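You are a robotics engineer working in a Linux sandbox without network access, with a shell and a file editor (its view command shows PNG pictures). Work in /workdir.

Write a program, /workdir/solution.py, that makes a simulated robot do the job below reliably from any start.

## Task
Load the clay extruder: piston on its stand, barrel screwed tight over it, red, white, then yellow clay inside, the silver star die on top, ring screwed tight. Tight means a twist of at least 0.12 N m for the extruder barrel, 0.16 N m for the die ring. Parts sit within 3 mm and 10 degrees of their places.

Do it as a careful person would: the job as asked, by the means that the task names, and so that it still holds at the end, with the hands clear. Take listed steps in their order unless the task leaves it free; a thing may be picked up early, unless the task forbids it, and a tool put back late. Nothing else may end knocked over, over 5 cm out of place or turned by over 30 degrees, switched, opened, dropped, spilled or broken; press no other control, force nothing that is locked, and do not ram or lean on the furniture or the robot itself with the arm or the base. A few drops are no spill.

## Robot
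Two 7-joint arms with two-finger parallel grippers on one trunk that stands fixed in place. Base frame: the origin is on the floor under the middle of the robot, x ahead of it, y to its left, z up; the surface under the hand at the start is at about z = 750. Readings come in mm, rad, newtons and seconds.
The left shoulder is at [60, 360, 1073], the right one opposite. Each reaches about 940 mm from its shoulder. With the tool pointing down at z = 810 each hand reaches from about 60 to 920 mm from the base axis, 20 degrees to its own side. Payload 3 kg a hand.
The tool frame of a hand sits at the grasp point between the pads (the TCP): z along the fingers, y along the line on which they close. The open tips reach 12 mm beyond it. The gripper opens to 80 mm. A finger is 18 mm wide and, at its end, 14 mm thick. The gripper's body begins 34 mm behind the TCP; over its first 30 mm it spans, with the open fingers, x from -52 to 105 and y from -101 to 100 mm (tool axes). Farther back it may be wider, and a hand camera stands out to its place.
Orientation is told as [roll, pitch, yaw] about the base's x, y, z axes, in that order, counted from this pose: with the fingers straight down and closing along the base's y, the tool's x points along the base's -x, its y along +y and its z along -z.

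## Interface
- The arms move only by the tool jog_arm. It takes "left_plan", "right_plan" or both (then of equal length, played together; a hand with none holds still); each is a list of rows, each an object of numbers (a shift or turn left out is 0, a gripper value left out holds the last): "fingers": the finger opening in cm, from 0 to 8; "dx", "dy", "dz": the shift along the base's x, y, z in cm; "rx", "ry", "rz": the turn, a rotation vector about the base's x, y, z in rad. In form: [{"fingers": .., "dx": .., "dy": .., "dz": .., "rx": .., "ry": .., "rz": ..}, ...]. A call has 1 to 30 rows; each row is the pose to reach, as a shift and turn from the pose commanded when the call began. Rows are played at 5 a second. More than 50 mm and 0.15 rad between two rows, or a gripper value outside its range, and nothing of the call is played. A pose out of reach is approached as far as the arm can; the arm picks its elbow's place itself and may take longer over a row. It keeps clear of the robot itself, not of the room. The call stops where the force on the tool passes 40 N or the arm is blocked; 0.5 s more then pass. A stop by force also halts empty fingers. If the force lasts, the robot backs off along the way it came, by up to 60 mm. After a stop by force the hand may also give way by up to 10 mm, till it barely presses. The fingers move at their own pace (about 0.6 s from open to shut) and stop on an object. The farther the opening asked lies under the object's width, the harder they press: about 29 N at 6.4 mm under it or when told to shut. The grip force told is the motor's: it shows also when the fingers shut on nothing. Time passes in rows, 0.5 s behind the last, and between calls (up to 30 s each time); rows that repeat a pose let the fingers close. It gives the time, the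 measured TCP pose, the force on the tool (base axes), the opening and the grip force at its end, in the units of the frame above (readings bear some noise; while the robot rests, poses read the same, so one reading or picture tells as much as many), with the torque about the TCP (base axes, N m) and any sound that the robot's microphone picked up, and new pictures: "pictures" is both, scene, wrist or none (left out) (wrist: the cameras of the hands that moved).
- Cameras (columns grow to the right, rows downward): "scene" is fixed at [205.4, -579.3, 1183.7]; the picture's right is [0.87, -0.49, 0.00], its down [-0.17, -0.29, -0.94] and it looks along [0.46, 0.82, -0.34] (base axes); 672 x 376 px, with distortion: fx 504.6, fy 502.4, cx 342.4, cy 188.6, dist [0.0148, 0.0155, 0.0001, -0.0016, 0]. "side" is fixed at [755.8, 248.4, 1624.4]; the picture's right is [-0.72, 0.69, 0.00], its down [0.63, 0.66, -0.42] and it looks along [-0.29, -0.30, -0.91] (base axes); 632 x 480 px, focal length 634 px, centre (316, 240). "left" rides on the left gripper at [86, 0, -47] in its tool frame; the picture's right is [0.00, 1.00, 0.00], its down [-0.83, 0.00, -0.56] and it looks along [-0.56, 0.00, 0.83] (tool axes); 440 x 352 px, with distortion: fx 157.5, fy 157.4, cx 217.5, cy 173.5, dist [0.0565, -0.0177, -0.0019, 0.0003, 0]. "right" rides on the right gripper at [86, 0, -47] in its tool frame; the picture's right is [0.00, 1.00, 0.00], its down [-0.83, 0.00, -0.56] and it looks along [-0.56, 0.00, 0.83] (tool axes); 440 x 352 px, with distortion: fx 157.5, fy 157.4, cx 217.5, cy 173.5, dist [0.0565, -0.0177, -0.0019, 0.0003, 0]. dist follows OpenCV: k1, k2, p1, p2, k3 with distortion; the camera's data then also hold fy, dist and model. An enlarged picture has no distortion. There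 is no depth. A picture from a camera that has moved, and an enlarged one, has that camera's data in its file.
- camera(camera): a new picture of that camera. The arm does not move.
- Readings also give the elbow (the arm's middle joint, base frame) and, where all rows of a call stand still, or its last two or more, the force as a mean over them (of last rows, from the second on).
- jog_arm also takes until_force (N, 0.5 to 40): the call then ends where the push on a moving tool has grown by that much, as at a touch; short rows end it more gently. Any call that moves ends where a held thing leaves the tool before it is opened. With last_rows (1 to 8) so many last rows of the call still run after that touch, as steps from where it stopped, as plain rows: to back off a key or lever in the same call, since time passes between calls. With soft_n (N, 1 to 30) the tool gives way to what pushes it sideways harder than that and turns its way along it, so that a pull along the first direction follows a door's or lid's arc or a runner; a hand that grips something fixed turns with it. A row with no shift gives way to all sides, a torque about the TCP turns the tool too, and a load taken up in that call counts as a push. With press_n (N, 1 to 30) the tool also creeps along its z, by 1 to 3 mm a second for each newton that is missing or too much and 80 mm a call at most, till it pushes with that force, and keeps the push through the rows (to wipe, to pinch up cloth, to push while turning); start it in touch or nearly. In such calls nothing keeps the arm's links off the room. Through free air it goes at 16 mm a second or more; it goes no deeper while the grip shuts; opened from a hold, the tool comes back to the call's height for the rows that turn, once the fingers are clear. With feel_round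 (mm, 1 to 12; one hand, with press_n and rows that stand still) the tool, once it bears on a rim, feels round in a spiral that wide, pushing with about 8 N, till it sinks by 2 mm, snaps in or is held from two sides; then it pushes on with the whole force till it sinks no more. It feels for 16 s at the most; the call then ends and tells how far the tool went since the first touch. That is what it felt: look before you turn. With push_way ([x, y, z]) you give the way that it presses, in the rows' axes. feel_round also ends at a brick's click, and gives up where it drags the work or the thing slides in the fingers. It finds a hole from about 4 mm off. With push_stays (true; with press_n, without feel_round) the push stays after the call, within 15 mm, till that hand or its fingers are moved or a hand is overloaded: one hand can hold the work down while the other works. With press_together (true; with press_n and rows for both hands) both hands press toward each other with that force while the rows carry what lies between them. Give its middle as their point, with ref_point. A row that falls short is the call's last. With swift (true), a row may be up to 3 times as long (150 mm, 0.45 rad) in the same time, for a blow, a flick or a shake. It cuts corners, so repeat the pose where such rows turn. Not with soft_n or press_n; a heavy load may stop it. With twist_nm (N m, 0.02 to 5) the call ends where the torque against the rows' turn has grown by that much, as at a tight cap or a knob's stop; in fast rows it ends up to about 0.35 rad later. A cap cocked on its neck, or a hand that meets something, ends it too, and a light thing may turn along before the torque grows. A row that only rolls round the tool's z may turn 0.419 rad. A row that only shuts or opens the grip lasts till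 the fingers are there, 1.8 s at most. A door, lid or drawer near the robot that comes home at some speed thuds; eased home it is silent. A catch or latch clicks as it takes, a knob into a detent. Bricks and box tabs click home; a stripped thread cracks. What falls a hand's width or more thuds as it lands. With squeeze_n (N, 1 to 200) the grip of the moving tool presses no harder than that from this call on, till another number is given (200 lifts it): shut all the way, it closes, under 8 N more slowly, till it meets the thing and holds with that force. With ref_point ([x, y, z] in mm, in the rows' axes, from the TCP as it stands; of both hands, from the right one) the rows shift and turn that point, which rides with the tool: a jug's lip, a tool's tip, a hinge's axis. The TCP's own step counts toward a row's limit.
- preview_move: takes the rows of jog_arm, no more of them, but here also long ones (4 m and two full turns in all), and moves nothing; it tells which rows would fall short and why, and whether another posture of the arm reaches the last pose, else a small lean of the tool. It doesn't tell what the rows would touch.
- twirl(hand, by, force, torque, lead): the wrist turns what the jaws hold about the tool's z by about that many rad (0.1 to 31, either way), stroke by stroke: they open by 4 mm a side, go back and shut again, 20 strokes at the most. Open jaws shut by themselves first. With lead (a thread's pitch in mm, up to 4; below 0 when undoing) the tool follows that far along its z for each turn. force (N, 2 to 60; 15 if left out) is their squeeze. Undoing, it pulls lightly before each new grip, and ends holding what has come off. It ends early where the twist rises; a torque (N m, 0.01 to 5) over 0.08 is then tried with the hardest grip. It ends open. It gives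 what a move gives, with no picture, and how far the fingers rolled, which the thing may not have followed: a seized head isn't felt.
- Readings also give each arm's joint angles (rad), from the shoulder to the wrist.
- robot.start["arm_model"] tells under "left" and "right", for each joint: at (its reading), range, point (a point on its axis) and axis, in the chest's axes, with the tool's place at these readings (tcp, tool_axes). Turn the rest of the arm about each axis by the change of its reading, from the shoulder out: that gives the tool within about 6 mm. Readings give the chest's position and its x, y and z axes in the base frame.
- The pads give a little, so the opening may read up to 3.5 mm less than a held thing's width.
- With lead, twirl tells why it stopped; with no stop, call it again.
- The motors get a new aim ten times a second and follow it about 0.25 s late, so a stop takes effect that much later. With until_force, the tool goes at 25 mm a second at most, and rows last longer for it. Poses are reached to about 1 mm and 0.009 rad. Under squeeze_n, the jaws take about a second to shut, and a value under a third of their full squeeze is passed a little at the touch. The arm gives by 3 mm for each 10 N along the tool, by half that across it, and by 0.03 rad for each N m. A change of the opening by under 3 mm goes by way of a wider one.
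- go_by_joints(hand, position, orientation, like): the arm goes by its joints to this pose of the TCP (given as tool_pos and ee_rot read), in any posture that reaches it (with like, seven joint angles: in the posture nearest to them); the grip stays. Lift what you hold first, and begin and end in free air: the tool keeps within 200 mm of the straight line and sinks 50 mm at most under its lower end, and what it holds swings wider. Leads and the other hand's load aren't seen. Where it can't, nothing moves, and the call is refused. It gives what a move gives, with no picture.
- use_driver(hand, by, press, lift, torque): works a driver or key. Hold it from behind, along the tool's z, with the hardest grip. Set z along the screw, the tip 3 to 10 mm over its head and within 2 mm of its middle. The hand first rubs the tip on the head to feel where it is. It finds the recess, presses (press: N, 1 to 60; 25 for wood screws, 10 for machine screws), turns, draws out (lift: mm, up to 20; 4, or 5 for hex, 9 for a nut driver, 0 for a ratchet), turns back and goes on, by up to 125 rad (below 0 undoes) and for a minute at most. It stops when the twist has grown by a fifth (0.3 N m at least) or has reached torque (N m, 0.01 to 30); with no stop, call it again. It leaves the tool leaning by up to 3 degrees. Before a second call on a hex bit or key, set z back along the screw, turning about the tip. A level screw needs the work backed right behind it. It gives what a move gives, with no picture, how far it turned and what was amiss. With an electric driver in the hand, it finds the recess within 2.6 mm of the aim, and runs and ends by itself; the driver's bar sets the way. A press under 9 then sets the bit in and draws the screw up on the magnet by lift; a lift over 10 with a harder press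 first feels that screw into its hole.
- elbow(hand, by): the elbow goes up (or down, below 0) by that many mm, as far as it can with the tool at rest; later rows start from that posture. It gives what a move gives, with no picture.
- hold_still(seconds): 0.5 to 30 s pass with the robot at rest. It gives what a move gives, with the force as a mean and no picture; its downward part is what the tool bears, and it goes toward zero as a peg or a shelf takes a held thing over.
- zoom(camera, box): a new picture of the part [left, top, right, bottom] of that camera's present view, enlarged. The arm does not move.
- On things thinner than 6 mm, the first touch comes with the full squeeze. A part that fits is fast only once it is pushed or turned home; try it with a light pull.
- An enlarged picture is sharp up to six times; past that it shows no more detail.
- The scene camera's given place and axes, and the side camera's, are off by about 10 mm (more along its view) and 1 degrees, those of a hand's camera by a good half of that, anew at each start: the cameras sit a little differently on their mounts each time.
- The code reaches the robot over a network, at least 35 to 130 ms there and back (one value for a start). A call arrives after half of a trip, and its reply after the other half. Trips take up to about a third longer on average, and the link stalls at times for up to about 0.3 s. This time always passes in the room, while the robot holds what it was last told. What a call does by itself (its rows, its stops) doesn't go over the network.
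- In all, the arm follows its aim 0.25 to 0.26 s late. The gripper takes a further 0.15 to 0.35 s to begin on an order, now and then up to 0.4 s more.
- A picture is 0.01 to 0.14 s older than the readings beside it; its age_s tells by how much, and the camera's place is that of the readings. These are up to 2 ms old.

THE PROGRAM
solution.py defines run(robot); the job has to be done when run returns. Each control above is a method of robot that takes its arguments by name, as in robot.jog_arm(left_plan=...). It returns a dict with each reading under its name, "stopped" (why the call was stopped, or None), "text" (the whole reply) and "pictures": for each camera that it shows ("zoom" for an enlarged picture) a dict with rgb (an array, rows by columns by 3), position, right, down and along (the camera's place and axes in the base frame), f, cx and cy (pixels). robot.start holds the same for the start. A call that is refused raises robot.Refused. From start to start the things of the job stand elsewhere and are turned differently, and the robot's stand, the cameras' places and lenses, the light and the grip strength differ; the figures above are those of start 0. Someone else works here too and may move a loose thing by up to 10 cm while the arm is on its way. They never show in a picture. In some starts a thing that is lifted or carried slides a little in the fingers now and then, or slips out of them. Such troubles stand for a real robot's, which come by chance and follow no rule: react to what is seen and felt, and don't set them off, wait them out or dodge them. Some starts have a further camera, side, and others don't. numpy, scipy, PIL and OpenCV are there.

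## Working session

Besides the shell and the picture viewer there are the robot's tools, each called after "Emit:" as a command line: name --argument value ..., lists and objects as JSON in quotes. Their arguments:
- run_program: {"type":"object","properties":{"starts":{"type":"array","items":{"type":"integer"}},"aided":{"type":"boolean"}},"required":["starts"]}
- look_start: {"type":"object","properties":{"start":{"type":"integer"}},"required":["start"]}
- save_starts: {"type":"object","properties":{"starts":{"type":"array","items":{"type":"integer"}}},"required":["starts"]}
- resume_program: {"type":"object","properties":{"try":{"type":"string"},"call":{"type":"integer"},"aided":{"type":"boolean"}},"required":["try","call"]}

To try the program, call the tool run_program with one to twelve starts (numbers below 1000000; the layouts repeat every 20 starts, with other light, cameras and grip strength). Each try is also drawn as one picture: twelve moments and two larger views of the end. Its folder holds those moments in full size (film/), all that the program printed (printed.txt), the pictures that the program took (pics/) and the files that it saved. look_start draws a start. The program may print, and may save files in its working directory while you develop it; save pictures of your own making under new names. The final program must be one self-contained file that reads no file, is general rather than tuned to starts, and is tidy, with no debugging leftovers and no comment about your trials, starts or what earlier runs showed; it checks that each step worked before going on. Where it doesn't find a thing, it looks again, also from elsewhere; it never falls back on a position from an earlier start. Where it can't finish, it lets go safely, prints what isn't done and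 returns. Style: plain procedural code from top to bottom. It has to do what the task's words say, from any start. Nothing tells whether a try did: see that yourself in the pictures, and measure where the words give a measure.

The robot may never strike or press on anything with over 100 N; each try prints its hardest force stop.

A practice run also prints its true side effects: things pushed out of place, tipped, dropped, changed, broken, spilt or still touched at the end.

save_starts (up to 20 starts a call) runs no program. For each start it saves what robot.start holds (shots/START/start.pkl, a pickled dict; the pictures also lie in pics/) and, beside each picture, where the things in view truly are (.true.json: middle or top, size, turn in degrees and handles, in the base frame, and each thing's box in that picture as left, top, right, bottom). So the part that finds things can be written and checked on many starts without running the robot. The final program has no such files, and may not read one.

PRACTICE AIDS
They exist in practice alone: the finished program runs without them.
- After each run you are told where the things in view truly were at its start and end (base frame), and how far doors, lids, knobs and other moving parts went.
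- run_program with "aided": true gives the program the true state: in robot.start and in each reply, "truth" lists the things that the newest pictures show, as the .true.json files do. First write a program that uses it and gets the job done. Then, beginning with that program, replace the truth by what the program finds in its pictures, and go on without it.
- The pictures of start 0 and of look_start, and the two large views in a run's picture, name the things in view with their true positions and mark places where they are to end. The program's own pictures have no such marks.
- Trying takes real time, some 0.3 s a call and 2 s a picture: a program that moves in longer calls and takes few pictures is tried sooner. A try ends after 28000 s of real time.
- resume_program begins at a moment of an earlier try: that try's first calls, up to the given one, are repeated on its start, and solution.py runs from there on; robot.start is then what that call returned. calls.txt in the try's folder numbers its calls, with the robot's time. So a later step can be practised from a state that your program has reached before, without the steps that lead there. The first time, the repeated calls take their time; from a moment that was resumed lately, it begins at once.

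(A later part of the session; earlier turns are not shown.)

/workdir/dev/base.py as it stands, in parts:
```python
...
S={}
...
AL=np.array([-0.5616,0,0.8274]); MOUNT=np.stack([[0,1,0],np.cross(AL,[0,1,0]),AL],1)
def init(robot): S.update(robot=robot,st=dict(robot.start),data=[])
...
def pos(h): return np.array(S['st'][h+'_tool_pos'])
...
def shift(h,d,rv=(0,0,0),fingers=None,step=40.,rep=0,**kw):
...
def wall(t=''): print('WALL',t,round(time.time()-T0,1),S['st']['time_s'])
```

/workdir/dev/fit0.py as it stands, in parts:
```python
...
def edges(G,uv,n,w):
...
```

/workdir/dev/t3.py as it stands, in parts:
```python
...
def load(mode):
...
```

View /workdir/view/sv.png

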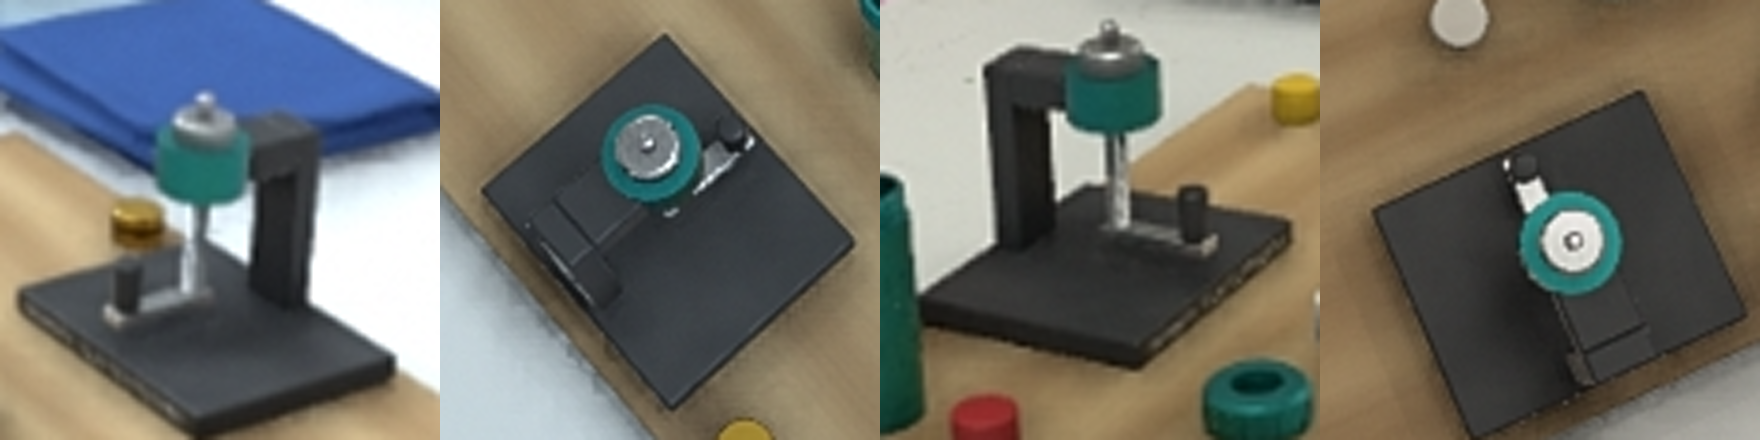

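```bash
cd /workdir; cat dev/base.py > solution.py; cat >> solution.py <<'E'

def run(robot):
    init(robot)
    rng=np.random.default_rng(0)
    h='left'
    cmd=pos(h).copy(); 
    def mv(p,**kw):
        nonlocal cmd
        shift(h,p-cmd,**kw); cmd=np.array(p,float)
    for k in range(4):
        T=np.array([700,20,1000.])+rng.uniform(-40,40,3)*[0.3,1,0.3]
        mv(T+[-50,60,60]); mv(T+[0,0,60]); 
        print('open loop',k)
        for z in (30,26,22,18,14,10,6,2,-2):
            mv(T+[0,0,z],rep=1); print('  ',pos(h)-cmd,np.array(S['st'][h+'_ee_rot'])*1000,S['st'][h+'_joint angles'])
    for k in range(8):
        T=np.array([700,20,1000.])+rng.uniform(-40,40,3)*[0.3,1,0.3]
        mv(T+[-50,60,60]); mv(T+[0,0,60]); mv(T+[0,0,24],rep=1)
        print('closed loop',k,(pos(h)-T)[:2],end=' ')
        for z in (18,12,6,2,-2,-6):
            e=(pos(h)-T)*[1,1,0]
            mv(np.array([cmd[0],cmd[1],T[2]+z])-e*0.8,rep=1); print((pos(h)-T)[:2],end=' ')
        print()
    wall()
E
```

```text
(no output)
```

Emit:
run_program --starts '[0]' --aided true

```text
start 0: the program ran to its end; ended at 131 s after 116 calls; force stops 0; side effects: none; picture: runs/012_start0/film.png
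truly, at the start (base frame, mm): piston middle [739.0, 104.0, 766.0], turned 81.0 degrees; clay slug middle [601.0, 109.0, 767.0], turned -100.0 degrees; clay slug middle [594.0, -111.0, 767.0], turned -56.0 degrees; clay slug middle [664.0, 182.0, 767.0], turned -147.0 degrees; star die middle [698.0, -138.0, 770.0], turned -134.0 degrees; extruder barrel middle [597.0, 32.0, 798.0], turned -24.0 degrees; die ring middle [599.0, 188.0, 766.0], turned -43.0 degrees; square die middle [635.0, -148.0, 770.0], turned -90.0 degrees; notebook middle [615.0, 385.0, 756.0], turned 7.0 degrees; scale power key middle [781.0, -324.0, 772.0], slid to -0.0 (shut 0.0, open 2.0); extruder stand middle [705.0, 20.0, 809.0], turned -90.0 degrees; clay work board middle [670.0, 20.0, 754.0], turned -90.0 degrees; scale tare key middle [778.0, -418.0, 772.0], slid to -0.0 (shut 0.0, open 2.0)
truly, at the end (base frame, mm): piston middle [739.0, 104.0, 766.0], turned 81.0 degrees; clay slug middle [601.0, 109.0, 767.0], turned -100.0 degrees; clay slug middle [594.0, -111.0, 767.0], turned -56.0 degrees; clay slug middle [664.0, 182.0, 767.0], turned -147.0 degrees; star die middle [698.0, -138.0, 770.0], turned -134.0 degrees; extruder barrel middle [597.0, 32.0, 798.0], turned -24.0 degrees; die ring middle [599.0, 188.0, 766.0], turned -43.0 degrees; extruder stand middle [705.0, 20.0, 809.0], turned -90.0 degrees; clay work board middle [670.0, 20.0, 754.0], turned -90.0 degrees; square die middle [635.0, -148.0, 770.0], turned -90.0 degrees; microfibre cloth middle [865.0, 218.0, 761.0], its own corners [[789.0, 301.0, 753.0], [785.0, 291.0, 759.0], [773.0, 286.0, 762.0], [795.0, 302.0, 770.0]], 27% lying open; scale power key middle [781.0, -324.0, 772.0], slid to -0.0 (shut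 0.0, open 2.0); scale tare key middle [778.0, -418.0, 772.0], slid to -0.0 (shut 0.0, open 2.0); notebook middle [615.0, 385.0, 756.0], turned 7.0 degrees
truly, parts that move: scale power key slides from 0 (shut) to 2 (open) mm: -0 at the start, -0 to -0 on the way, -0 at the end; scale tare key slides from 0 (shut) to 2 (open) mm: -0 at the start, -0 to -0 on the way, -0 at the end
.5  -0.36  0.19] [0. 0. 0.] [0.295, 0.543, 0.216, 1.473, -0.122, 1.138, 0.532]
open loop 2
   [-0.26  1.74  0.15] [0. 0. 0.] [0.304, 0.583, 0.215, 1.349, -0.124, 1.222, 0.527]
   [-0.86  0.54 -0.35] [0. 0. 0.] [0.305, 0.585, 0.215, 1.356, -0.126, 1.213, 0.529]
   [ 0.04  0.24 -0.05] [0. 0. 0.] [0.307, 0.592, 0.213, 1.356, -0.127, 1.206, 0.529]
   [0.74 1.14 0.55] [0. 0. 0.] [0.305, 0.593, 0.213, 1.361, -0.127, 1.199, 0.527]
   [ 0.74  0.94 -0.15] [0. 0. 0.] [0.305, 0.597, 0.211, 1.368, -0.127, 1.19, 0.529]
   [0.24 0.84 0.05] [0. 0. 0.] [0.305, 0.599, 0.211, 1.375, -0.127, 1.182, 0.529]
   [ 0.34  0.74 -0.25] [0. 0. 0.] [0.305, 0.602, 0.211, 1.381, -0.129, 1.173, 0.531]
   [ 0.34  0.54 -0.05] [0. 0. 0.] [0.305, 0.606, 0.209, 1.386, -0.129, 1.164, 0.531]
   [ 0.24  0.34 -0.15] [0. 0. 0.] [0.307, 0.609, 0.209, 1.391, -0.131, 1.155, 0.532]
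open loop 3
   [-0.74  0.33  0.73] [0. 0. 0.] [0.3, 0.607, 0.208, 1.342, -0.126, 1.206, 0.515]
   [-0.84  0.13  0.73] [0. 0. 0.] [0.3, 0.609, 0.206, 1.349, -0.126, 1.196, 0.515]
   [ 0.26  0.43 -0.27] [0. 0. 0.] [0.298, 0.616, 0.206, 1.351, -0.127, 1.189, 0.515]
   [-0.14 -0.57  0.43] [0. 0. 0.] [0.3, 0.618, 0.206, 1.356, -0.127, 1.182, 0.517]
   [ 0.06 -0.17  0.43] [0. 0. 0.] [0.3, 0.621, 0.204, 1.361, -0.129, 1.173, 0.517]
   [ 0.66 -0.37  0.13] [0. 0. 0.] [0.3, 0.627, 0.204, 1.363, -0.129, 1.166, 0.517]
   [1.26 0.53 0.13] [0. 0. 0.] [0.3, 0.63, 0.202, 1.367, -0.129, 1.157, 0.517]
   [0.96 0.43 0.03] [0. 0. 0.] [0.3, 0.634, 0.202, 1.372, -0.131, 1.148, 0.517]
   [0.36 1.23 0.03] [0. 0. 0.] [0.298, 0.634, 0.202, 1.384, -0.131, 1.138, 0.517]
closed loop 0 [0.02 0.11] [-0.08  0.11] [ 0.02 -0.19] [-0.38 -0.09] [ 0.32 -0.49] [-0.08  1.01] [ 1.02 -0.69] 
closed loop 1 [-0.72  0.65] [0.28 0.05] [ 0.58 -0.15] [ 0.48 -0.05] [ 0.48 -0.05] [-0.42  0.35] [-0.42  0.25] 
closed loop 2 [-1.09  1.09] [0.51 0.19] [ 0.11 -0.61] [0.01 0.79] [ 0.31 -0.21] [ 0.21 -0.41] [-0.29 -0.01] 
closed loop 3 [-0.38  0.45] [ 0.22 -0.35] [ 0.52 -0.45] [-0.08  0.55] [-0.48  0.25] [ 0.42 -0.25] [ 0.32 -0.35] 
closed loop 4 [-0.87  0.91] [0.73 0.11] [-0.07  0.21] [ 0.73 -0.19] [-0.47 -0.49] [-0.37 -0.29] [0.63 0.41] 
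closed loop 5 [-0.74  0.06] [0.06 0.26] [0.06 0.26] [ 0.36 -0.64] [0.96 0.06] [-0.54  0.76] [-0.34 -0.74] 
closed loop 6 [1.88 0.59] [0.28 0.29] [ 0.08 -0.31] [-1.22  0.39] [ 0.38 -0.51] [-0.32 -0.21] [-0.52 -0.11] 
closed loop 7 [-1.22  1.57] [-0.22 -0.13] [ 0.68 -0.13] [ 0.08 -0.03] [ 0.08 -0.13] [0.58 0.67] [ 0.18 -0.63] 
WALL  152.7 130.6
```

```bash
cd /workdir; head -22 runs/012_start0/printed.txt; python3 - <<'E'
import pickle,numpy as np
from scipy.spatial.transform import Rotation as Rot
np.set_printoptions(precision=4,suppress=True,linewidth=170)
R0=np.diag([-1.,1,-1]); AL=np.array([-0.5616,0,0.8274]); M=np.stack([[0,1,0],np.cross(AL,[0,1,0]),AL],1)
D=pickle.load(open('runs/004_start0/calib0.pkl','rb'))
for d in D[:26]:
    p=d['pic']; A=Rot.from_matrix(np.stack([p['right'],p['down'],p['along']],1)).as_matrix()
    print(d['hand'],d['pos'],d['rot'],Rot.from_matrix(A@M.T@R0).as_euler('xyz'))
st=pickle.load(open('shots/0/start.pkl','rb'))
print(st['arm_model']['left'])
E
```

```text
open loop 0
   [-0.49  1.32  0.22] [0. 0. 0.] [0.356, 0.663, 0.22, 1.248, -0.143, 1.244, 0.576]
   [-0.39  1.32  0.22] [0. 0. 0.] [0.356, 0.665, 0.22, 1.257, -0.143, 1.234, 0.576]
   [-0.19  1.02 -0.08] [0. 0. 0.] [0.356, 0.668, 0.218, 1.262, -0.143, 1.225, 0.576]
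   [ 0.41  0.52 -0.38] [0. 0. 0.] [0.356, 0.675, 0.218, 1.262, -0.145, 1.22, 0.578]
   [ 0.31  0.62 -0.18] [0. 0. 0.] [0.356, 0.679, 0.218, 1.267, -0.145, 1.211, 0.578]
   [ 0.21  0.52 -0.68] [0. 0. 0.] [0.356, 0.681, 0.216, 1.274, -0.147, 1.203, 0.578]
   [ 0.31 -0.08 -0.68] [0. 0. 0.] [0.358, 0.684, 0.216, 1.279, -0.147, 1.194, 0.579]
   [ 0.01 -0.18 -0.98] [0. 0. 0.] [0.358, 0.688, 0.215, 1.285, -0.147, 1.185, 0.579]
   [ 0.41 -0.38 -0.68] [0. 0. 0.] [0.358, 0.693, 0.215, 1.286, -0.148, 1.18, 0.581]
open loop 1
   [ 0.2  -0.06  0.39] [0. 0. 0.] [0.295, 0.524, 0.22, 1.422, -0.117, 1.21, 0.527]
   [ 0.1  -0.26  0.19] [0. 0. 0.] [0.295, 0.525, 0.22, 1.429, -0.117, 1.199, 0.529]
   [ 0.1  -0.06  0.29] [0. 0. 0.] [0.295, 0.529, 0.22, 1.435, -0.119, 1.19, 0.529]
   [ 0.1  -0.36  0.19] [0. 0. 0.] [0.295, 0.531, 0.218, 1.442, -0.119, 1.183, 0.529]
   [ 0.2  -0.16  0.49] [0. 0. 0.] [0.295, 0.534, 0.218, 1.447, -0.12, 1.173, 0.531]
   [ 0.2  -0.26  0.19] [0. 0. 0.] [0.295, 0.536, 0.218, 1.454, -0.12, 1.164, 0.531]
   [-0.5  -0.16  0.29] [0. 0. 0.] [0.295, 0.538, 0.218, 1.463, -0.12, 1.155, 0.531]
   [-0.4   0.04  0.29] [0. 0. 0.] [0.295, 0.541, 0.216, 1.468, -0.122, 1.147, 0.532]
   [-0.5  -0.36  0.19] [0. 0. 0.] [0.295, 0.543, 0.216, 1.473, -0.122, 1.138, 0.532]
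open loop 2
   [-0.26  1.74  0.15] [0. 0. 0.] [0.304, 0.583, 0.215, 1.349, -0.124, 1.222, 0.527]
right [701.0, 18.5, 946.8] [0.0, 0.001, 0.0] [0.0005 0.0001 0.0003]
right [698.7, 21.6, 892.5] [0.0, 0.001, 0.0] [ 0.0005 -0.      0.0002]
right [676.9, 20.1, 893.4] [0.0, -0.454, 0.0] [ 0.0003 -0.453   0.0013]
right [716.4, 19.8, 907.1] [0.002, 0.251, 0.004] [0.0018 0.2514 0.0037]
right [699.5, 19.7, 898.9] [-0.004, 0.0, 0.799] [-0.0023 -0.0012  0.7992]
right [700.0, 19.3, 893.6] [0.002, 0.002, 1.567] [0.0033 0.0009 1.568 ]
right [700.4, -3.1, 899.4] [0.002, -0.403, 1.566] [ 0.0026 -0.4037  1.5659]
right [700.4, 19.4, 894.5] [-0.002, 0.0, 2.402] [-0.0015 -0.0027  2.4029]
right [699.3, 20.9, 899.4] [0.003, 0.002, 3.103] [ 0.0023 -0.0002  3.1037]
right [715.1, 19.4, 907.7] [0.232, -0.042, 1.932] [ 0.233  -0.0438  1.9319]
right [698.8, 40.5, 911.3] [-0.298, 0.0, 0.0] [-0.2972  0.0001  0.0014]
right [595.0, -112.1, 862.0] [-0.005, 0.002, -0.005] [-0.0054  0.0025 -0.0046]
right [593.7, -110.4, 859.3] [0.0, 0.0, 1.569] [ 0.0016 -0.0021  1.569 ]
right [572.9, -133.1, 859.4] [0.002, -0.396, 0.804] [ 0.0022 -0.3962  0.8047]
right [698.4, -137.6, 858.7] [0.0, -0.005, 0.002] [ 0.0011 -0.0045  0.0026]
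right [697.7, -138.1, 861.4] [0.004, 0.005, 1.566] [0.0053 0.005  1.5671]
right [677.3, -160.5, 858.8] [-0.002, -0.4, 0.803] [-0.0013 -0.4011  0.8031]
right [634.6, -147.5, 860.7] [0.0, 0.002, -0.002] [ 0.001   0.0019 -0.0014]
right [635.0, -148.3, 860.5] [0.005, -0.004, 1.571] [ 0.0056 -0.0044  1.5705]
right [613.5, -170.8, 859.5] [-0.004, -0.398, 0.796] [-0.0025 -0.3985  0.7964]
left [700.5, 19.0, 946.2] [0.0, 0.0, 0.0] [ 0.0001 -0.      0.0004]
left [700.5, 20.5, 891.6] [0.0, 0.0, 0.0] [0.0005 0.0001 0.0003]
left [674.9, 20.1, 893.2] [0.003, -0.449, -0.002] [ 0.0033 -0.4482 -0.001 ]
left [721.7, 20.4, 909.3] [-0.005, 0.311, -0.004] [-0.0051  0.3113 -0.0027]
left [699.6, 19.0, 899.1] [-0.002, 0.006, -0.796] [-0.0011  0.0058 -0.7951]
left [700.9, 21.5, 894.6] [0.005, 0.002, -1.566] [ 0.0045  0.0017 -1.5652]
{'at': [0.08238, -0.21363, 0.08709, 2.19056, 0.02007, 1.16413, 0.15952], 'range': [[-2.86234, 2.86234], [-1.72788, 1.72788], [-2.86234, 2.86234], [0.10472, 3.03687], [-2.86234, 2.86234], [-0.57596, 3.12414], [-3.64774, 2.07694]], 'point': [[60.0, 360.0, 0.0], [60.0, 360.0, 0.0], [-6.8, 365.5, 308.8], [72.7, 351.7, 326.2], [452.8, 288.9, 250.1], [452.8, 288.9, 250.1], [539.7, 274.9, 143.1]], 'axis': [[0.0, 0.0, -1.0], [0.0824, 0.9966, 0.0], [0.2113, -0.0175, -0.9773], [0.1668, 0.9858, 0.0185], [-0.9067, 0.146, 0.3956], [0.159, 0.9873, 0.0], [0.0001, 0.0, 1.0]], 'slides': [False, False, False, False, False, False, False], 'tcp': [539.7, 274.9, 43.1], 'tool_axes': [[-1.0, 0.0002, 0.0001], [0.0002, 1.0, 0.0], [-0.0001, 0.0, -1.0]]}
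```

```bash
cd /workdir; df -h . | tail -1; python3 - <<'E'
import pickle,cv2,numpy as np
ims=[]
for s in range(4,13):
    D=pickle.load(open(f'runs/011_start{s}/survey.pkl','rb'))
    for d in D[1:]:
        if d['name']=='survey far': ims.append(cv2.resize(d['pic']['rgb'][:,:,::-1],(330,264),interpolation=cv2.INTER_AREA))
cv2.imwrite('view/sv.png',np.vstack([np.hstack(ims[i:i+6]) for i in range(0,len(ims),6)]))
st=pickle.load(open('shots/3/start.pkl','rb'))
print(st.keys()); print({k:v for k,v in st['pictures']['left'].items() if k!='rgb'}); print(st['arm_model']['right'])
E
cat runs/009_start0/printed.txt | cut -c1-220 | tail -40
```

```text
/dev/vda        252G  1.6G   80G   2% /
dict_keys(['stopped', 'text', 'time_s', 'left_tool_pos', 'left_ee_rot', 'left_force', 'left_moment', 'left_width', 'left_finger_force', 'left_joint angles', 'left_elbow', 'right_tool_pos', 'right_ee_rot', 'right_force', 'right_moment', 'right_width', 'right_finger_force', 'right_joint angles', 'right_elbow', 'chest position', 'chest axes', 'pictures', 'arm_model'])
{'position': array([ 545. ,  261.9, 1091.3]), 'right': array([4.e-04, 1.e+00, 8.e-04]), 'down': array([ 8.268e-01, -8.000e-04,  5.625e-01]), 'along': array([ 5.625e-01,  4.000e-04, -8.268e-01]), 'f': 157.5, 'cx': 217.5, 'cy': 173.5, 'fy': 157.4, 'dist': array([ 0.0565, -0.0177, -0.0019,  0.0003,  0.    ]), 'model': 'radial', 'age_s': 0.023}
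{'at': [0.16284, 0.22235, 0.08046, 1.89927, -0.02077, 1.02084, 0.25237], 'range': [[-2.86234, 2.86234], [-1.72788, 1.72788], [-2.86234, 2.86234], [0.10472, 3.03687], [-2.86234, 2.86234], [-0.57596, 3.12414], [-3.64774, 2.07694]], 'point': [[60.0, -360.0, 0.0], [60.0, -360.0, 0.0], [128.8, -348.7, 308.2], [206.8, -329.2, 290.1], [566.0, -238.4, 159.7], [566.0, -238.4, 159.7], [651.2, -216.4, 52.6]], 'axis': [[0.0, 0.0, 1.0], [-0.1621, 0.9868, 0.0], [0.2176, 0.0358, 0.9754], [-0.2389, 0.9709, 0.0177], [0.8255, 0.2127, -0.5228], [-0.2495, 0.9684, 0.0], [-0.0002, 0.0, -1.0]], 'slides': [False, False, False, False, False, False, False], 'tcp': [651.2, -216.4, -47.4], 'tool_axes': [[-1.0, 0.0002, 0.0002], [0.0002, 1.0, 0.0], [-0.0002, 0.0, -1.0]]}
   T clay slug [701.0, 18.0, 890.0] -47.0 0 [882.0, 898.0] {}
   T clay slug [671.0, 175.0, 767.0] -90.0 0 [759.0, 775.0] {}
   T clay slug [701.0, 19.0, 874.0] -106.0 0 [866.0, 882.0] {}
   T clay slug [701.0, 18.0, 890.0] -47.0 0 [882.0, 898.0] {}
   T clay slug [671.0, 175.0, 767.0] -90.0 0 [759.0, 775.0] {}
WALL  166.4 326.9
down t 332.0 pos [699.0, -137.8, 780.3] rot [-0.002, -0.002, 1.572] F [0.4, 0.0, -0.4] M [0.04, -0.01, -0.01] w 39.8 0.0 stopped None
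grip t 334.4 pos [699.0, -137.7, 780.4] rot [-0.002, -0.002, 1.572] F [-0.2, -0.2, -0.9] M [0.02, -0.01, -0.01] w 14.1 13.0 stopped None
     | right_mean force: [0.05, -0.27, -0.08]
     keys []
    exact [ 0.5 -0.8  1. ] [-3.  2. -1.]
    exact [-0.1  0.4 -0.1] [-2.  2. -2.]
insert t 342.5 pos [699.7, 19.5, 941.9] rot [0.0, -0.002, 1.572] F [0.7, -0.4, -0.5] M [-0.03, 0.0, 0.04] w 14.1 13.0 stopped stopped in row 9 (right hand): the force on the tool changed by as much as was asked; the comm
     | stopped in row 9 (right hand): the force on the tool changed by as much as was asked; the commanded pose now lies on the row's line, as far along as the tool got
     keys ['stopped in row 9 (right hand)']
   T star die [700.0, 19.0, 932.0] -134.0 0 [921.0, 943.0] {}
press t 344.7 pos [699.5, 19.7, 938.5] rot [-0.005, -0.003, 1.571] F [-0.7, -3.2, 7.4] M [-0.03, 0.02, 0.02] w 14.1 13.3 stopped None
     | right_mean force: [0.1, -2.68, 5.68]
     keys []
open t 346.6 pos [699.5, 19.7, 938.6] rot [-0.002, -0.002, 1.572] F [0.5, -0.7, -0.2] M [-0.03, 0.0, 0.01] w 40.4 0.0 stopped None
     | right_mean force: [0.08, -0.17, 0.18]
     keys []
   T star die [700.0, 19.0, 928.0] -134.0 0 [917.0, 939.0] {}
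   T extruder barrel [700.0, 18.0, 884.0] -16.0 0 [844.0, 923.0] {}
   T extruder stand [705.0, 18.0, 809.0] -90.0 0 [759.0, 860.0] {}
WALL  194.5 350.4
down t 356.7 pos [599.9, 188.3, 773.4] rot [-0.004, 0.002, 0.0] F [0.5, -0.1, -0.1] M [-0.02, -0.02, 0.02] w 60.0 0.0 stopped None
grip t 359.0 pos [599.8, 188.3, 773.4] rot [-0.003, 0.002, -0.009] F [0.6, -0.1, 0.6] M [-0.05, -0.06, -0.04] w 34.3 23.4 stopped None
     | left_mean force: [0.09, -0.04, -0.08]
     keys []
    exact [-0.6 -1.   0.3] [-1.86  0.72  0.  ]
    exact [-0.1  0.   0.4] [-1.86  0.73  1.  ]
insert t 371.6 pos [700.1, 18.6, 933.9] rot [0.0, -0.002, 1.2] F [3.4, -1.6, -0.3] M [-0.01, -0.02, 0.02] w 34.3 23.0 stopped stopped in row 26 (left hand): the force on the tool changed by as much as was asked; the comm
     | stopped in row 26 (left hand): the force on the tool changed by as much as was asked; the commanded pose now lies on the row's line, as far along as the tool got
     keys ['stopped in row 26 (left hand)']
   T die ring [700.0, 18.0, 927.0] 26.0 0 [920.0, 934.0] {}
press t 374.0 pos [700.0, 18.7, 933.8] rot [0.002, -0.003, 1.2] F [2.4, -1.0, 5.0] M [0.07, 0.11, 0.02] w 34.3 23.7 stopped None
     | left_mean force: [2.25, -1.1, 4.58]
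     keys []
WALL  264.9 374.0
```

View /workdir/view/sv.png

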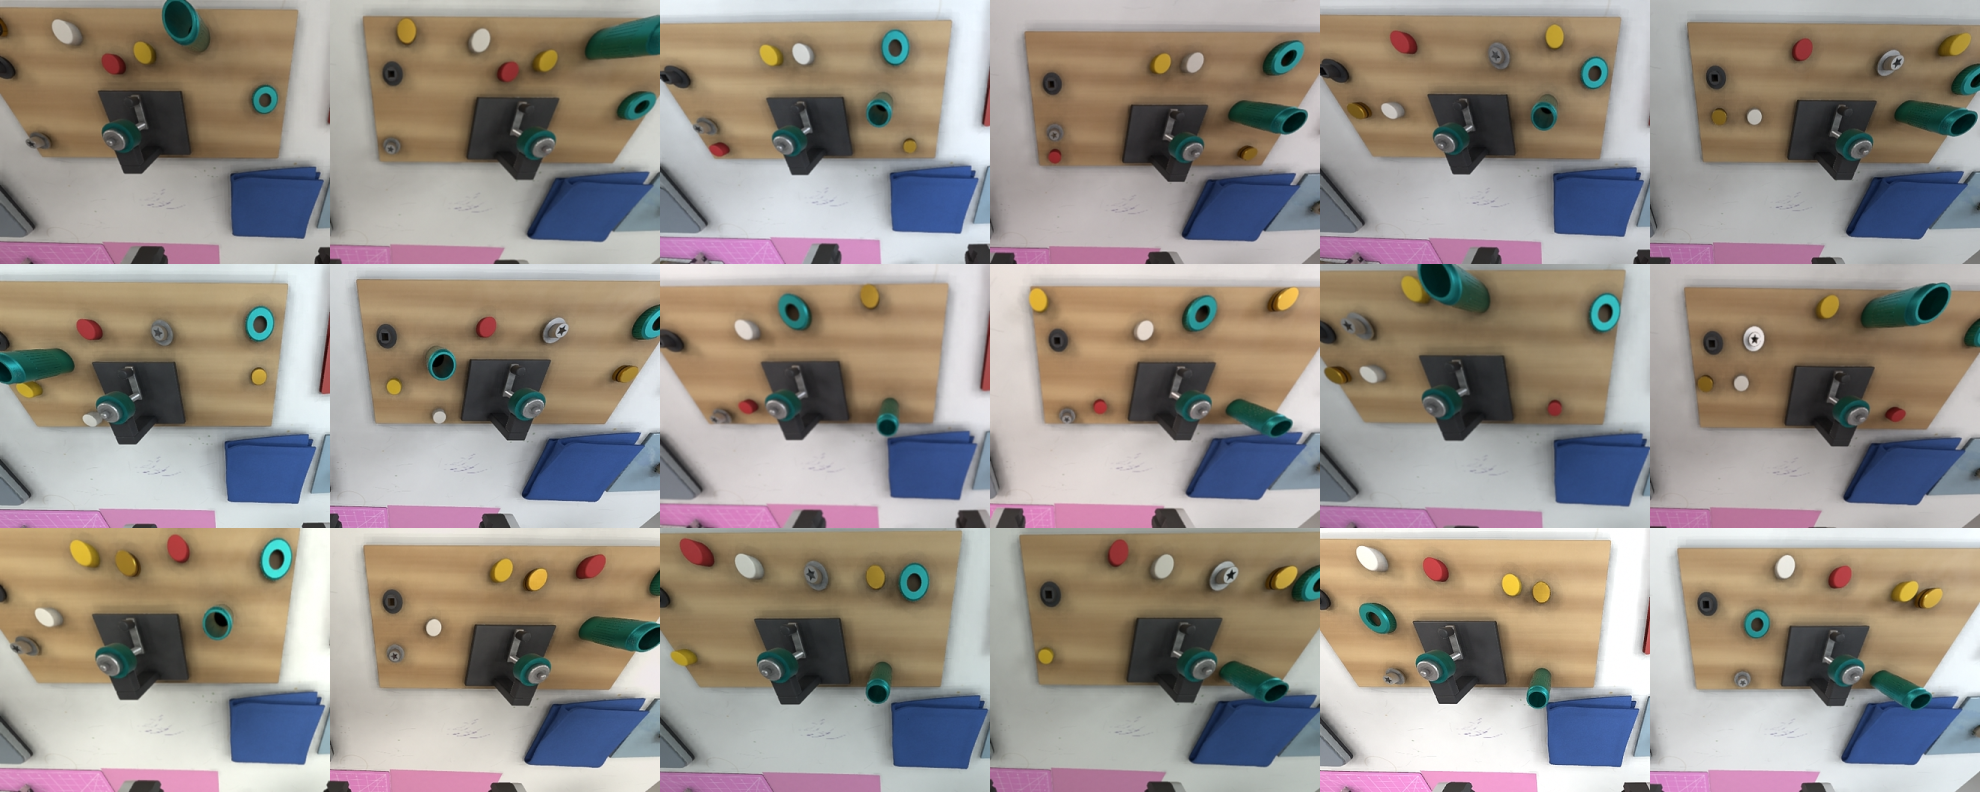

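```bash
mkdir -p /workdir/dev/src; cd /workdir/dev; cat > src/a_head.py <<'E'
"""Load the clay extruder: piston, barrel, red, white and yellow clay, star die, ring.

Lengths are in mm and angles in rad. Every part is a body of revolution, so its pose is
(foot, axes): the middle of its underside and a rotation whose third column is its axis.
"""
import cv2
import numpy as np
from scipy.spatial.transform import Rotation as Rot

SIDES = {'left': 1, 'right': -1}
UP = np.array([0.0, 0.0, 1.0])
UPRIGHT = np.eye(3)
TOOL_DOWN = np.diag([-1.0, 1.0, -1.0])
CAMERA_AT = np.array([86.0, 0.0, -47.0])
CAMERA_AXES = np.array([[0, -0.8274, -0.5616], [1, 0, 0], [0, -0.5616, 0.8274]])
TABLE_HEIGHT = 750.0
BOARD_THICKNESS = 9.0
COLLAR_HEIGHT = 85.0

# rims: (radius, height) of the circular edges; walls: (radius, from, to) of the cylinders;
# paint: (radius, height, colour) of circles on the surface; grip: height of the grasp point;
# girth: width between the pads; seat: height of the foot over the stand's collar when fitted.
STAND = dict(rims=[(16.5, 0), (16.5, -18.5), (11, 0), (11, 7)],
             walls=[(16.5, -18.5, 0), (11, 0, 7.2), (3, 8, 16)],
             paint=[(14, 0, 'teal'), (7, 8, 'grey')], height=16, grip=0)
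SLUG = dict(rims=[(10.35, 15.2), (10.4, 0.7)], walls=[(10.42, 0.7, 15.2)],
            height=16, grip=19, girth=21, squeeze=15)
PARTS = {
    'piston': dict(rims=[(10.03, 14), (10.83, 13.2), (10.85, 8.8), (10.95, 6.5), (10.9, 1)],
                   walls=[(10.8, 1, 13.2)],
                   paint=[(6, 14, 'yellow'), (10.85, 7.6, 'dark')],
                   height=14, grip=14.5, girth=21.8, squeeze=200, seat=8),
    'barrel': dict(rims=[(11.33, 79), (13.1, 79), (15.05, 69), (15, 0)],
                   walls=[(15, 0, 69), (13.7, 69, 78.5)],
                   paint=[(15, 12, 'teal'), (15, 35, 'teal'), (15, 60, 'teal'), (12.3, 79, 'teal')],
                   height=79, grip=58, girth=30, squeeze=200, seat=0),
    'red clay': dict(SLUG, paint=[(6, 16, 'red'), (10.4, 9, 'red')], seat=22),
    'white clay': dict(SLUG, paint=[(1, 16, 'white'), (6, 16, 'white'), (10.4, 9, 'grey')], seat=38),
    'yellow clay': dict(SLUG, paint=[(6, 16, 'yellow'), (10.4, 9, 'yellow')], seat=54),
    'star die': dict(rims=[(7.03, 22), (7.48, 8), (13.2, 8), (13.1, 5.9), (11, 0)],
                     walls=[(7.48, 8, 21.6), (13.15, 5.9, 8), (11, 0, 5.9)],
                     paint=[(10.5, 8, 'grey'), (6.2, 22, 'grey')],
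                     height=22, grip=22, girth=15, squeeze=200, seat=73),
    'ring': dict(rims=[(8.52, 14), (15.5, 14), (17.5, 11.3), (17.75, 0.3)],
                 walls=[(17.7, 0.3, 11.3), (15.5, 11.3, 14)],
                 paint=[(10.5, 14, 'teal'), (14.5, 14, 'teal')],
                 height=14, grip=14.5, girth=35.4, squeeze=200, seat=71),
}

state = {}      # the robot and its newest readings
aims = {}       # per hand: the pose it was last told to take
mounts = {}     # per hand: place and axes of its camera in the tool frame
world = {}      # the stand, the loose things around it and the parts already fitted


class Setback(Exception):
    """A step didn't go as it should."""
E
cat > src/c_fit.py <<'E'


# ---------------------------------------------------------------- pictures and outlines

def make_view(hand, picture, tcp, tool):
    """A hand camera's picture with its colour gradients and the pose it was taken from."""
    smooth = cv2.GaussianBlur(np.log(picture['rgb'].astype(np.float32) + 20), (0, 0), 1.0)
    return dict(hand=hand, tcp=tcp, tool=tool, smooth=smooth, f=picture['f'],
                centre=np.array([picture['cx'], picture['cy']]),
                slopes=[cv2.Sobel(smooth, cv2.CV_32F, *order) / 8 for order in ((1, 0), (0, 1))])


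def camera_of(view):
    at, axes = mounts[view['hand']]
    return view['tcp'] + view['tool'] @ at, view['tool'] @ axes


def project(view, points):
    eye, axes = camera_of(view)
    rays = (points - eye) @ axes
    return view['centre'] + view['f'] * rays[..., :2] / np.maximum(rays[..., 2:], 1)


def in_picture(view, pixels):
    height, width = view['smooth'].shape[:2]
    return np.all((pixels > 2) & (pixels < [width - 3, height - 3]), axis=-1)


def sample(image, pixels):
    """The image's values at a two-dimensional array of pixel positions."""
    return cv2.remap(image, pixels.astype(np.float32), None, cv2.INTER_LINEAR)


def circle(radius, height, count):
    angles = np.linspace(0, 2 * np.pi, count, endpoint=False)
    return np.column_stack([radius * np.cos(angles), radius * np.sin(angles), np.full(count, height)])


def unhidden(points, eye, bodies):
    """Which points the eye sees past the bodies, each given as (shape, pose)."""
    seen = np.ones(len(points), bool)
    for shape, (foot, axes) in bodies:
        start, ray = (points - foot) @ axes, (eye - points) @ axes + 1e-9
        nearest = -np.sum(start[:, :2] * ray[:, :2], 1) / np.sum(ray[:, :2] ** 2, 1)
        for radius, low, high in shape['walls']:
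            ends = (np.array([[low + 0.15], [high - 0.15]]) - start[:, 2]) / ray[:, 2]
            first, last = np.maximum(ends.min(0), 0), np.minimum(ends.max(0), 1)
            passing = start[:, :2] + np.clip(nearest, first, last)[:, None] * ray[:, :2]
            seen &= (last <= first) | (np.hypot(*passing.T) > radius - 0.4)
    return seen


def outline(view, shape, pose, others=()):
    """The visible edge points of a shape, their pixels and the edge normals in the picture."""
    foot, axes = pose
    eye = camera_of(view)[0]
    points = [circle(radius, height, int(5 * radius)) for radius, height in shape['rims']]
    tangents = [np.cross(UP, rim) / np.hypot(*rim[0, :2]) for rim in points]
    x, y, _ = (eye - foot) @ axes
    for radius, low, high in shape['walls']:
        if np.hypot(x, y) > 1.3 * radius and high - low > 4:
            heights = np.linspace(low + 1, high - 1, int(0.7 * (high - low)))
            for angle in np.arctan2(y, x) + np.array([1, -1]) * np.arccos(radius / np.hypot(x, y)):
                points.append(radius * np.array([np.cos(angle), np.sin(angle), 0]) + np.outer(heights, UP))
                tangents.append(np.tile(UP, (len(heights), 1)))
    points, tangents = foot + np.vstack(points) @ axes.T, np.vstack(tangents) @ axes.T
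    pixels = project(view, points)
    along = project(view, points + 0.1 * tangents) - pixels
    normals = along[:, ::-1] * [1, -1] / (np.linalg.norm(along, axis=1)[:, None] + 1e-9)
    seen = in_picture(view, pixels) & unhidden(points, eye, [(shape, pose), *others])
    return points[seen], pixels[seen], normals[seen]


def slopes_at(view, pixels, normals):
    """Gradient strength across and along the outline, at several pixels for each of its points."""
    right, down = (sample(slope, pixels) for slope in view['slopes'])
    a, b = normals[:, None, :1], normals[:, None, 1:]
    return np.linalg.norm(right * a + down * b, axis=-1), np.linalg.norm(down * a - right * b, axis=-1)


def best_shift(view, pixels, normals, reach):
    """The shift, by up to reach pixels, that lays the outline best on the picture's edges."""
    steps = np.linspace(-reach, reach, 2 * int(min(reach / 1.3, 30)) + 3)
    shifts = np.stack(np.meshgrid(steps, steps), -1).reshape(-1, 2)
    across, along = slopes_at(view, pixels[::2, None] + shifts, normals[::2])
    support = (across ** 2 - along ** 2) / (across ** 2 + along ** 2 + 0.05 ** 2)
    return shifts[support.mean(0).argmax()]


def nearest_edges(view, pixels, normals, reach):
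    """For each outline point, how many pixels off the nearest strong edge lies, and its weight."""
    steps = np.arange(-2 * reach - 1, 2 * reach + 1.1, 0.5)
    across, along = slopes_at(view, pixels[:, None] + steps[:, None] * normals[:, None], normals)
    before, middle, after = across[:, :-4], across[:, 2:-2], across[:, 4:]
    peaks = (middle >= across[:, 1:-3]) & (middle > across[:, 3:-1]) & (middle > 1.5 * along[:, 2:-2])
    merit = peaks * middle * np.exp(-0.5 * (steps[2:-2] / reach) ** 2)
    best = np.arange(len(pixels)), merit.argmax(1)
    bend = np.minimum(before[best] - 2 * middle[best] + after[best], -1e-6)
    misses = steps[2:-2][best[1]] + np.clip(0.5 * (before[best] - after[best]) / bend, -0.5, 0.5)
    return misses, np.tanh(merit[best] / 0.04)


def fit(views, shape, pose, spread, search, others=(), calibrate=False):
    """Move a shape until its outline lies on the edges in the views.

    spread tells how far the pose may be off (sideways, in height, in tilt), search how far to
    look for it. With calibrate, the camera's mount is adjusted too. Returns the pose and the
    share of the outline that is borne out by edges.
    """
    foot, axes = np.array(pose[0], float), pose[1]
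    free = [3, 3, 3, 0.03, 0.03, 0.03] if calibrate else [1e-6] * 6
    stiffness = np.maximum([spread[0], spread[0], spread[1], spread[2], spread[2], *free], 1e-6) ** -2.0
    moved = np.zeros(11)
    for turn, reach in enumerate((3, 3, 3, 2, 1.5, 1.5)):
        pivot = foot + axes[:, 2] * min(shape['grip'], shape['height'])
        rows, misses, weights = [], [], []
        for view in views:
            points, pixels, normals = outline(view, shape, (foot, axes), others)
            if len(points) < 20:
                continue
            eye, camera = camera_of(view)
            rays = (points - eye) @ camera
            shift = np.zeros(2)
            if turn < 1 + calibrate:
                shift = best_shift(view, pixels, normals, search * view['f'] / rays[:, 2].mean())
            miss, weight = nearest_edges(view, pixels + shift, normals, reach)
            pull = np.column_stack([normals, -np.sum(normals * rays[:, :2], 1) / rays[:, 2]])
            pull *= view['f'] / rays[:, 2:]
            push = pull @ camera.T
            rows.append(np.hstack([push, np.cross(points - pivot, push) @ axes[:, :2], -pull, np.cross(pull, rays)]))
            misses.append(miss + normals @ shift)
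            weights.append(weight)
        if not rows:
            return pose, 0.0
        rows, misses, weights = np.vstack(rows), np.concatenate(misses), np.concatenate(weights)
        step = np.zeros(11)
        for scale in (100 if turn < 1 + calibrate else 3, 2, 1, 0.7):
            trust = weights / (1 + ((misses - rows @ step) / scale) ** 2) / 4
            step = np.linalg.solve(rows.T * trust @ rows + np.diag(stiffness),
                                   rows.T * trust @ misses - stiffness * moved)
        moved += step
        tilt = Rot.from_rotvec(axes[:, :2] @ step[3:5]).as_matrix()
        foot, axes = pivot + step[:3] + tilt @ (foot - pivot), tilt @ axes
        if calibrate:
            at, camera = mounts[views[0]['hand']]
            mounts[views[0]['hand']] = at + camera @ step[5:8], camera @ Rot.from_rotvec(step[8:]).as_matrix()
    return (foot, axes), float(np.mean(weights * (np.abs(misses - rows @ step) < 1.5)))
E
cat > tl.py <<'E'
import pickle,sys,os,glob,time
import cv2,numpy as np
np.set_printoptions(precision=2,suppress=True,linewidth=190)
HERE=os.path.dirname(os.path.abspath(__file__))
for f in sorted(glob.glob(HERE+'/src/*.py')): exec(compile(open(f).read(),f,'exec'))
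def nominal():
    for h in SIDES: mounts[h]=(CAMERA_AT.copy(),CAMERA_AXES.copy())
nominal()
def oldview(d):
    v=make_view(d['hand'],d['pic'],np.array(d['pos']),Rot.from_euler('xyz',d['rot']).as_matrix()@TOOL_DOWN); v['rgb']=d['pic']['rgb']; v['name']=d['name']; return v
def draw(v,items,k=2,text=None,crop=None):
    im=cv2.resize(v['rgb'][:,:,::-1],None,fx=k,fy=k,interpolation=cv2.INTER_CUBIC)
    for it in items:
        for u in outline(v,*it)[1]: cv2.circle(im,tuple(np.round(((u+.5)*k-.5)*16).astype(int)),12,(255,0,255),-1,cv2.LINE_AA,4)
    if text: cv2.putText(im,text,(3,15),0,0.5,(0,0,255),1)
    return im
def sheet(ims,out,cols):
    ims=list(ims)
    H=max(i.shape[0] for i in ims);W=max(i.shape[1] for i in ims)
    ims=[np.pad(i,((0,H-i.shape[0]),(0,W-i.shape[1]),(0,0))) for i in ims]
    while len(ims)%cols: ims.append(ims[0]*0)
    cv2.imwrite(out,np.vstack([np.hstack(ims[i:i+cols]) for i in range(0,len(ims),cols)]))
E
cat > t5.py <<'E'
from tl import *
D=pickle.load(open('../runs/004_start0/calib0.pkl','rb'))
V=[oldview(d) for d in D]
for h in SIDES:
    vs=[v for v in V if v['hand']==h and v['name']=='stand']
    for sub in (range(len(vs)),[0,2,5,7],[1,3,4,8]):
        nominal(); t=time.time()
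        pose,q=fit([vs[i] for i in sub],STAND,(np.array([703,17,846.]),UPRIGHT),(10,10,0),10,calibrate=True)
        print(h,pose[0],q,mounts[h][0],Rot.from_matrix(CAMERA_AXES.T@mounts[h][1]).as_rotvec()*1000,time.time()-t)
for h in SIDES:
    vs=[v for v in V if v['hand']==h and v['name']=='stand']
    pose,q=fit(vs,STAND,(np.array([703,17,846.]),UPRIGHT),(10,10,0),10,calibrate=True)
B=pose[0][2]-85
print(set(v['name'] for v in V))
for d,v in zip(D,V):
    if v['name']=='stand': continue
    n={'clay slug':'red clay','extruder barrel':'barrel','die ring':'ring','square die':'star die'}.get(v['name'],v['name'])
    P=np.array(d['P'],float); P[2]=B
    t=time.time()
    a,q=fit([v],PARTS[n],(P+[1,1,0],UPRIGHT),(5,0,0),4); t=time.time()-t
    b,q2=fit([v],PARTS[n],a,(5,5,0.2),1)
    print(v['hand'],v['name'],a[0],round(q,2),b[0]-a[0],np.degrees(b[1][:2,2]),round(q2,2),round(t,3))
E
python3 t5.py
```

```text
left [699.99  19.86 843.64] 0.8142255665573025 [ 87.66   0.02 -47.89] [-5.65 12.44 -9.5 ] 1.7433323860168457
left [699.83  19.75 844.62] 0.8659267112162047 [ 86.93   0.89 -49.64] [ 0.79  6.47 -3.02] 0.6105284690856934
left [699.96  19.85 843.55] 0.9124063660152116 [ 87.93   2.36 -47.58] [-8.14 -2.09 20.03] 0.6068668365478516
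right [699.97  19.87 843.77] 0.8079167630364451 [ 86.15  -0.37 -44.14] [-13.41  -3.6   16.13] 1.713209867477417
right [699.89  19.95 844.4 ] 0.8366482335215428 [ 86.12  -0.84 -45.03] [-12.55  -0.19  13.13] 0.6253819465637207
right [700.08  19.94 844.19] 0.8656525798271184 [ 85.39  -2.06 -45.12] [-6.24  8.14 -0.55] 0.6309959888458252
{'piston', 'clay slug', 'star die', 'extruder barrel', 'square die', 'stand', 'die ring'}Traceback (most recent call last):
  File "/workdir/dev/t5.py", line 18, in <module>
    P=np.array(d['P'],float); P[2]=B
               ~^^^^^
KeyError: 'P'
```

```bash
cd /workdir/dev; cat > t6.py <<'E'
from tl import *
import collections
ST=collections.defaultdict(list)
for s in range(1,13):
    D=pickle.load(open(f'../runs/011_start{s}/survey.pkl','rb')); T=D[0]
    for d in D[1:]:
        if not d['name'].startswith('survey'): continue
        v=oldview(d); eye=camera_of(v)[0]
        st=[t for t in T if t['name']=='extruder stand'][0]['centre']
        g=np.stack(np.meshgrid(np.arange(590,750,4.),st[1]+np.arange(-190,190,4.),[759.]),-1).reshape(-1,3)
        px=project(v,g); px=px[in_picture(v,px)]
        wood=np.median(sample(v['smooth'],px[None])[0],0); ST['wood'].append(np.r_[wood,wood])
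        def col(pts,bodies):
            px=project(v,pts); ok=in_picture(v,px)&unhidden(pts,eye,bodies)
            return np.median(sample(v['smooth'],px[ok][None])[0],0) if ok.sum()>3 else None
        c=col(np.array([[785+i,st[1]+j,750.] for i in (0,10) for j in (-100,-80,80,-60)]),[])
        if c is not None: ST['table'].append(np.r_[c,wood])
        c=col(np.array([[675+i,st[1]+j,770.] for i in (0,10,30) for j in (-35,-25,25,35)]),[])
        if c is not None: ST['plate'].append(np.r_[c,wood])
        for t in T:
            n={'clay slug':'red clay','extruder barrel':'barrel','die ring':'ring','square die':'star die'}.get(t['name'],t['name'])
            if n not in PARTS: continue
            P=np.array(t['centre'],float); P[2]=758.6
            if not in_picture(v,project(v,P+UP*PARTS[n]['height'])): continue
            pose,q=fit([v],PARTS[n],(P,UPRIGHT),(8,0,0),9)
            if q<0.45: continue
            name=t['name']
            if name=='clay slug':
                c=col(pose[0]+circle(6,16,12),[])
                if c is None: continue
                name='red' if c[0]-c[1]>0.5 else 'yellow' if c[1]-c[2]>0.5 else 'white'
            ST[name+' q'].append(np.r_[0,q,0,0,0,0])
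            for r,z,k in PARTS[n]['paint']:
                c=col(pose[0]+circle(r,z,24),[(PARTS[n],pose)])
                if c is not None: ST[f'{name} {r} {z}'].append(np.r_[c,wood])
for k in sorted(ST):
    a=np.array(ST[k]); P=lambda x:np.percentile(x,[0,5,50,95,100])
    if k.endswith(' q'): print(k,len(a),P(a[:,1])); continue
    print(f'{k:26}',len(a),'a',P(a[:,0]-a[:,1]),'b',P(a[:,1]-a[:,2]),'G',P(a[:,1]),'G-wood',P(a[:,1]-a[:,4]))
E
python3 t6.py
```

```text
die ring 10.5 14           33 a [-1.06 -1.02 -0.96 -0.84 -0.83] b [-0.04 -0.04 -0.01  0.05  0.06] G [4.76 4.8  5.11 5.45 5.5 ] G-wood [-0.16 -0.14  0.21  0.49  0.54]
die ring 14.5 14           33 a [-1.04 -1.02 -0.93 -0.77 -0.73] b [-0.03 -0.03  0.01  0.06  0.07] G [4.74 4.76 5.05 5.42 5.5 ] G-wood [-0.16 -0.13  0.12  0.47  0.52]
die ring q 33 [0.56 0.66 0.87 0.98 0.99]
extruder barrel 12.3 79    35 a [-0.96 -0.9  -0.78 -0.41 -0.19] b [-0.24 -0.09  0.01  0.06  0.07] G [4.47 4.57 4.78 5.01 5.08] G-wood [-0.42 -0.37 -0.14  0.12  0.23]
extruder barrel 15 12      35 a [-0.63 -0.51 -0.09  0.04  0.06] b [0.18 0.18 0.22 0.28 0.29] G [4.35 4.36 4.51 4.83 4.88] G-wood [-0.55 -0.5  -0.41 -0.19 -0.08]
extruder barrel 15 35      35 a [-0.59 -0.52 -0.17  0.    0.03] b [0.08 0.14 0.22 0.26 0.28] G [4.37 4.41 4.59 4.89 4.91] G-wood [-0.48 -0.46 -0.36 -0.12 -0.06]
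extruder barrel 15 60      35 a [-0.7  -0.63 -0.26 -0.08 -0.05] b [-0.09 -0.03  0.16  0.23  0.25] G [4.46 4.49 4.67 4.91 4.93] G-wood [-0.4  -0.37 -0.28 -0.1  -0.03]
extruder barrel q 35 [0.46 0.54 0.78 0.86 0.87]
piston 10.85 7.6           37 a [0.16 0.17 0.23 0.32 0.34] b [0.35 0.38 0.54 0.7  0.72] G [3.93 4.03 4.39 4.78 4.99] G-wood [-0.99 -0.89 -0.5  -0.16 -0.15]
piston 6 14                37 a [0.16 0.17 0.2  0.24 0.25] b [0.73 0.74 0.82 0.9  0.94] G [4.64 4.69 5.02 5.31 5.35] G-wood [-0.24 -0.16  0.06  0.33  0.38]
piston q 37 [0.56 0.68 0.87 0.97 1.  ]
plate                      48 a [-0.11 -0.09 -0.04  0.02  0.03] b [-0.04 -0.03 -0.01  0.05  0.07] G [4.1  4.12 4.3  4.44 4.49] G-wood [-0.74 -0.72 -0.65 -0.58 -0.57]
red 10.4 9                 37 a [0.23 0.45 0.73 0.88 0.89] b [-0.02 -0.01  0.1   0.17  0.25] G [3.72 3.79 4.04 4.42 4.52] G-wood [-1.14 -1.06 -0.93 -0.48 -0.44]
red 6 16                   37 a [0.83 0.84 0.88 0.95 0.98] b [-0.06 -0.06 -0.02  0.02  0.03] G [4.09 4.13 4.3  4.45 4.49] G-wood [-0.74 -0.73 -0.63 -0.57 -0.55]
red q 37 [0.55 0.89 0.98 1.   1.  ]
square die 10.5 8          24 a [-0.04 -0.03 -0.    0.05  0.06] b [-0.05 -0.04 -0.01  0.03  0.04] G [4.11 4.16 4.27 4.36 4.41] G-wood [-0.77 -0.75 -0.68 -0.63 -0.62]
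square die 6.2 22          24 a [-0.04 -0.03 -0.    0.03  0.04] b [-0.04 -0.04 -0.01  0.03  0.03] G [4.27 4.27 4.41 4.53 4.55] G-wood [-0.62 -0.61 -0.55 -0.5  -0.47]
square die q 24 [0.83 0.92 0.95 0.98 0.98]
star die 10.5 8            35 a [-0.04 -0.03  0.01  0.08  0.1 ] b [-0.04 -0.03  0.01  0.08  0.1 ] G [4.52 4.63 4.82 5.58 5.61] G-wood [-0.38 -0.32 -0.16  0.65  0.68]
star die 6.2 22            35 a [-0.03 -0.02  0.02  0.07  0.09] b [-0.03 -0.01  0.02  0.1   0.11] G [4.7  4.76 4.98 5.55 5.58] G-wood [-0.19 -0.12 -0.    0.6   0.67]
star die q 35 [0.51 0.66 0.88 0.96 0.97]
table                      48 a [-0.06 -0.04 -0.01  0.03  0.04] b [-0.02 -0.02  0.    0.06  0.07] G [4.24 4.49 5.29 5.45 5.51] G-wood [-0.68 -0.57  0.38  0.43  0.46]
white 10.4 9               38 a [0.01 0.01 0.07 0.11 0.12] b [0.02 0.03 0.11 0.15 0.15] G [4.66 4.73 4.88 5.12 5.27] G-wood [-0.2  -0.16 -0.05  0.13  0.16]
white 6 16                 38 a [-0.03 -0.02  0.01  0.05  0.05] b [0.01 0.01 0.04 0.09 0.1 ] G [5.25 5.27 5.38 5.55 5.62] G-wood [0.37 0.42 0.46 0.5  0.54]
white q 38 [0.51 0.66 0.8  0.9  0.95]
wood                       48 a [0.1  0.12 0.15 0.19 0.2 ] b [0.21 0.21 0.24 0.29 0.3 ] G [4.71 4.79 4.94 5.09 5.15] G-wood [0. 0. 0. 0. 0.]
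yellow 10.4 9              36 a [0.   0.15 0.18 0.24 0.25] b [0.32 0.64 0.81 0.94 1.03] G [4.39 4.52 4.78 4.99 5.06] G-wood [-0.41 -0.35 -0.18 -0.04 -0.02]
yellow 6 16                36 a [0.12 0.14 0.17 0.2  0.21] b [0.84 0.87 0.96 1.09 1.11] G [5.   5.04 5.18 5.39 5.42] G-wood [0.08 0.16 0.26 0.31 0.34]
yellow q 36 [0.45 0.73 0.96 1.   1.  ]
```

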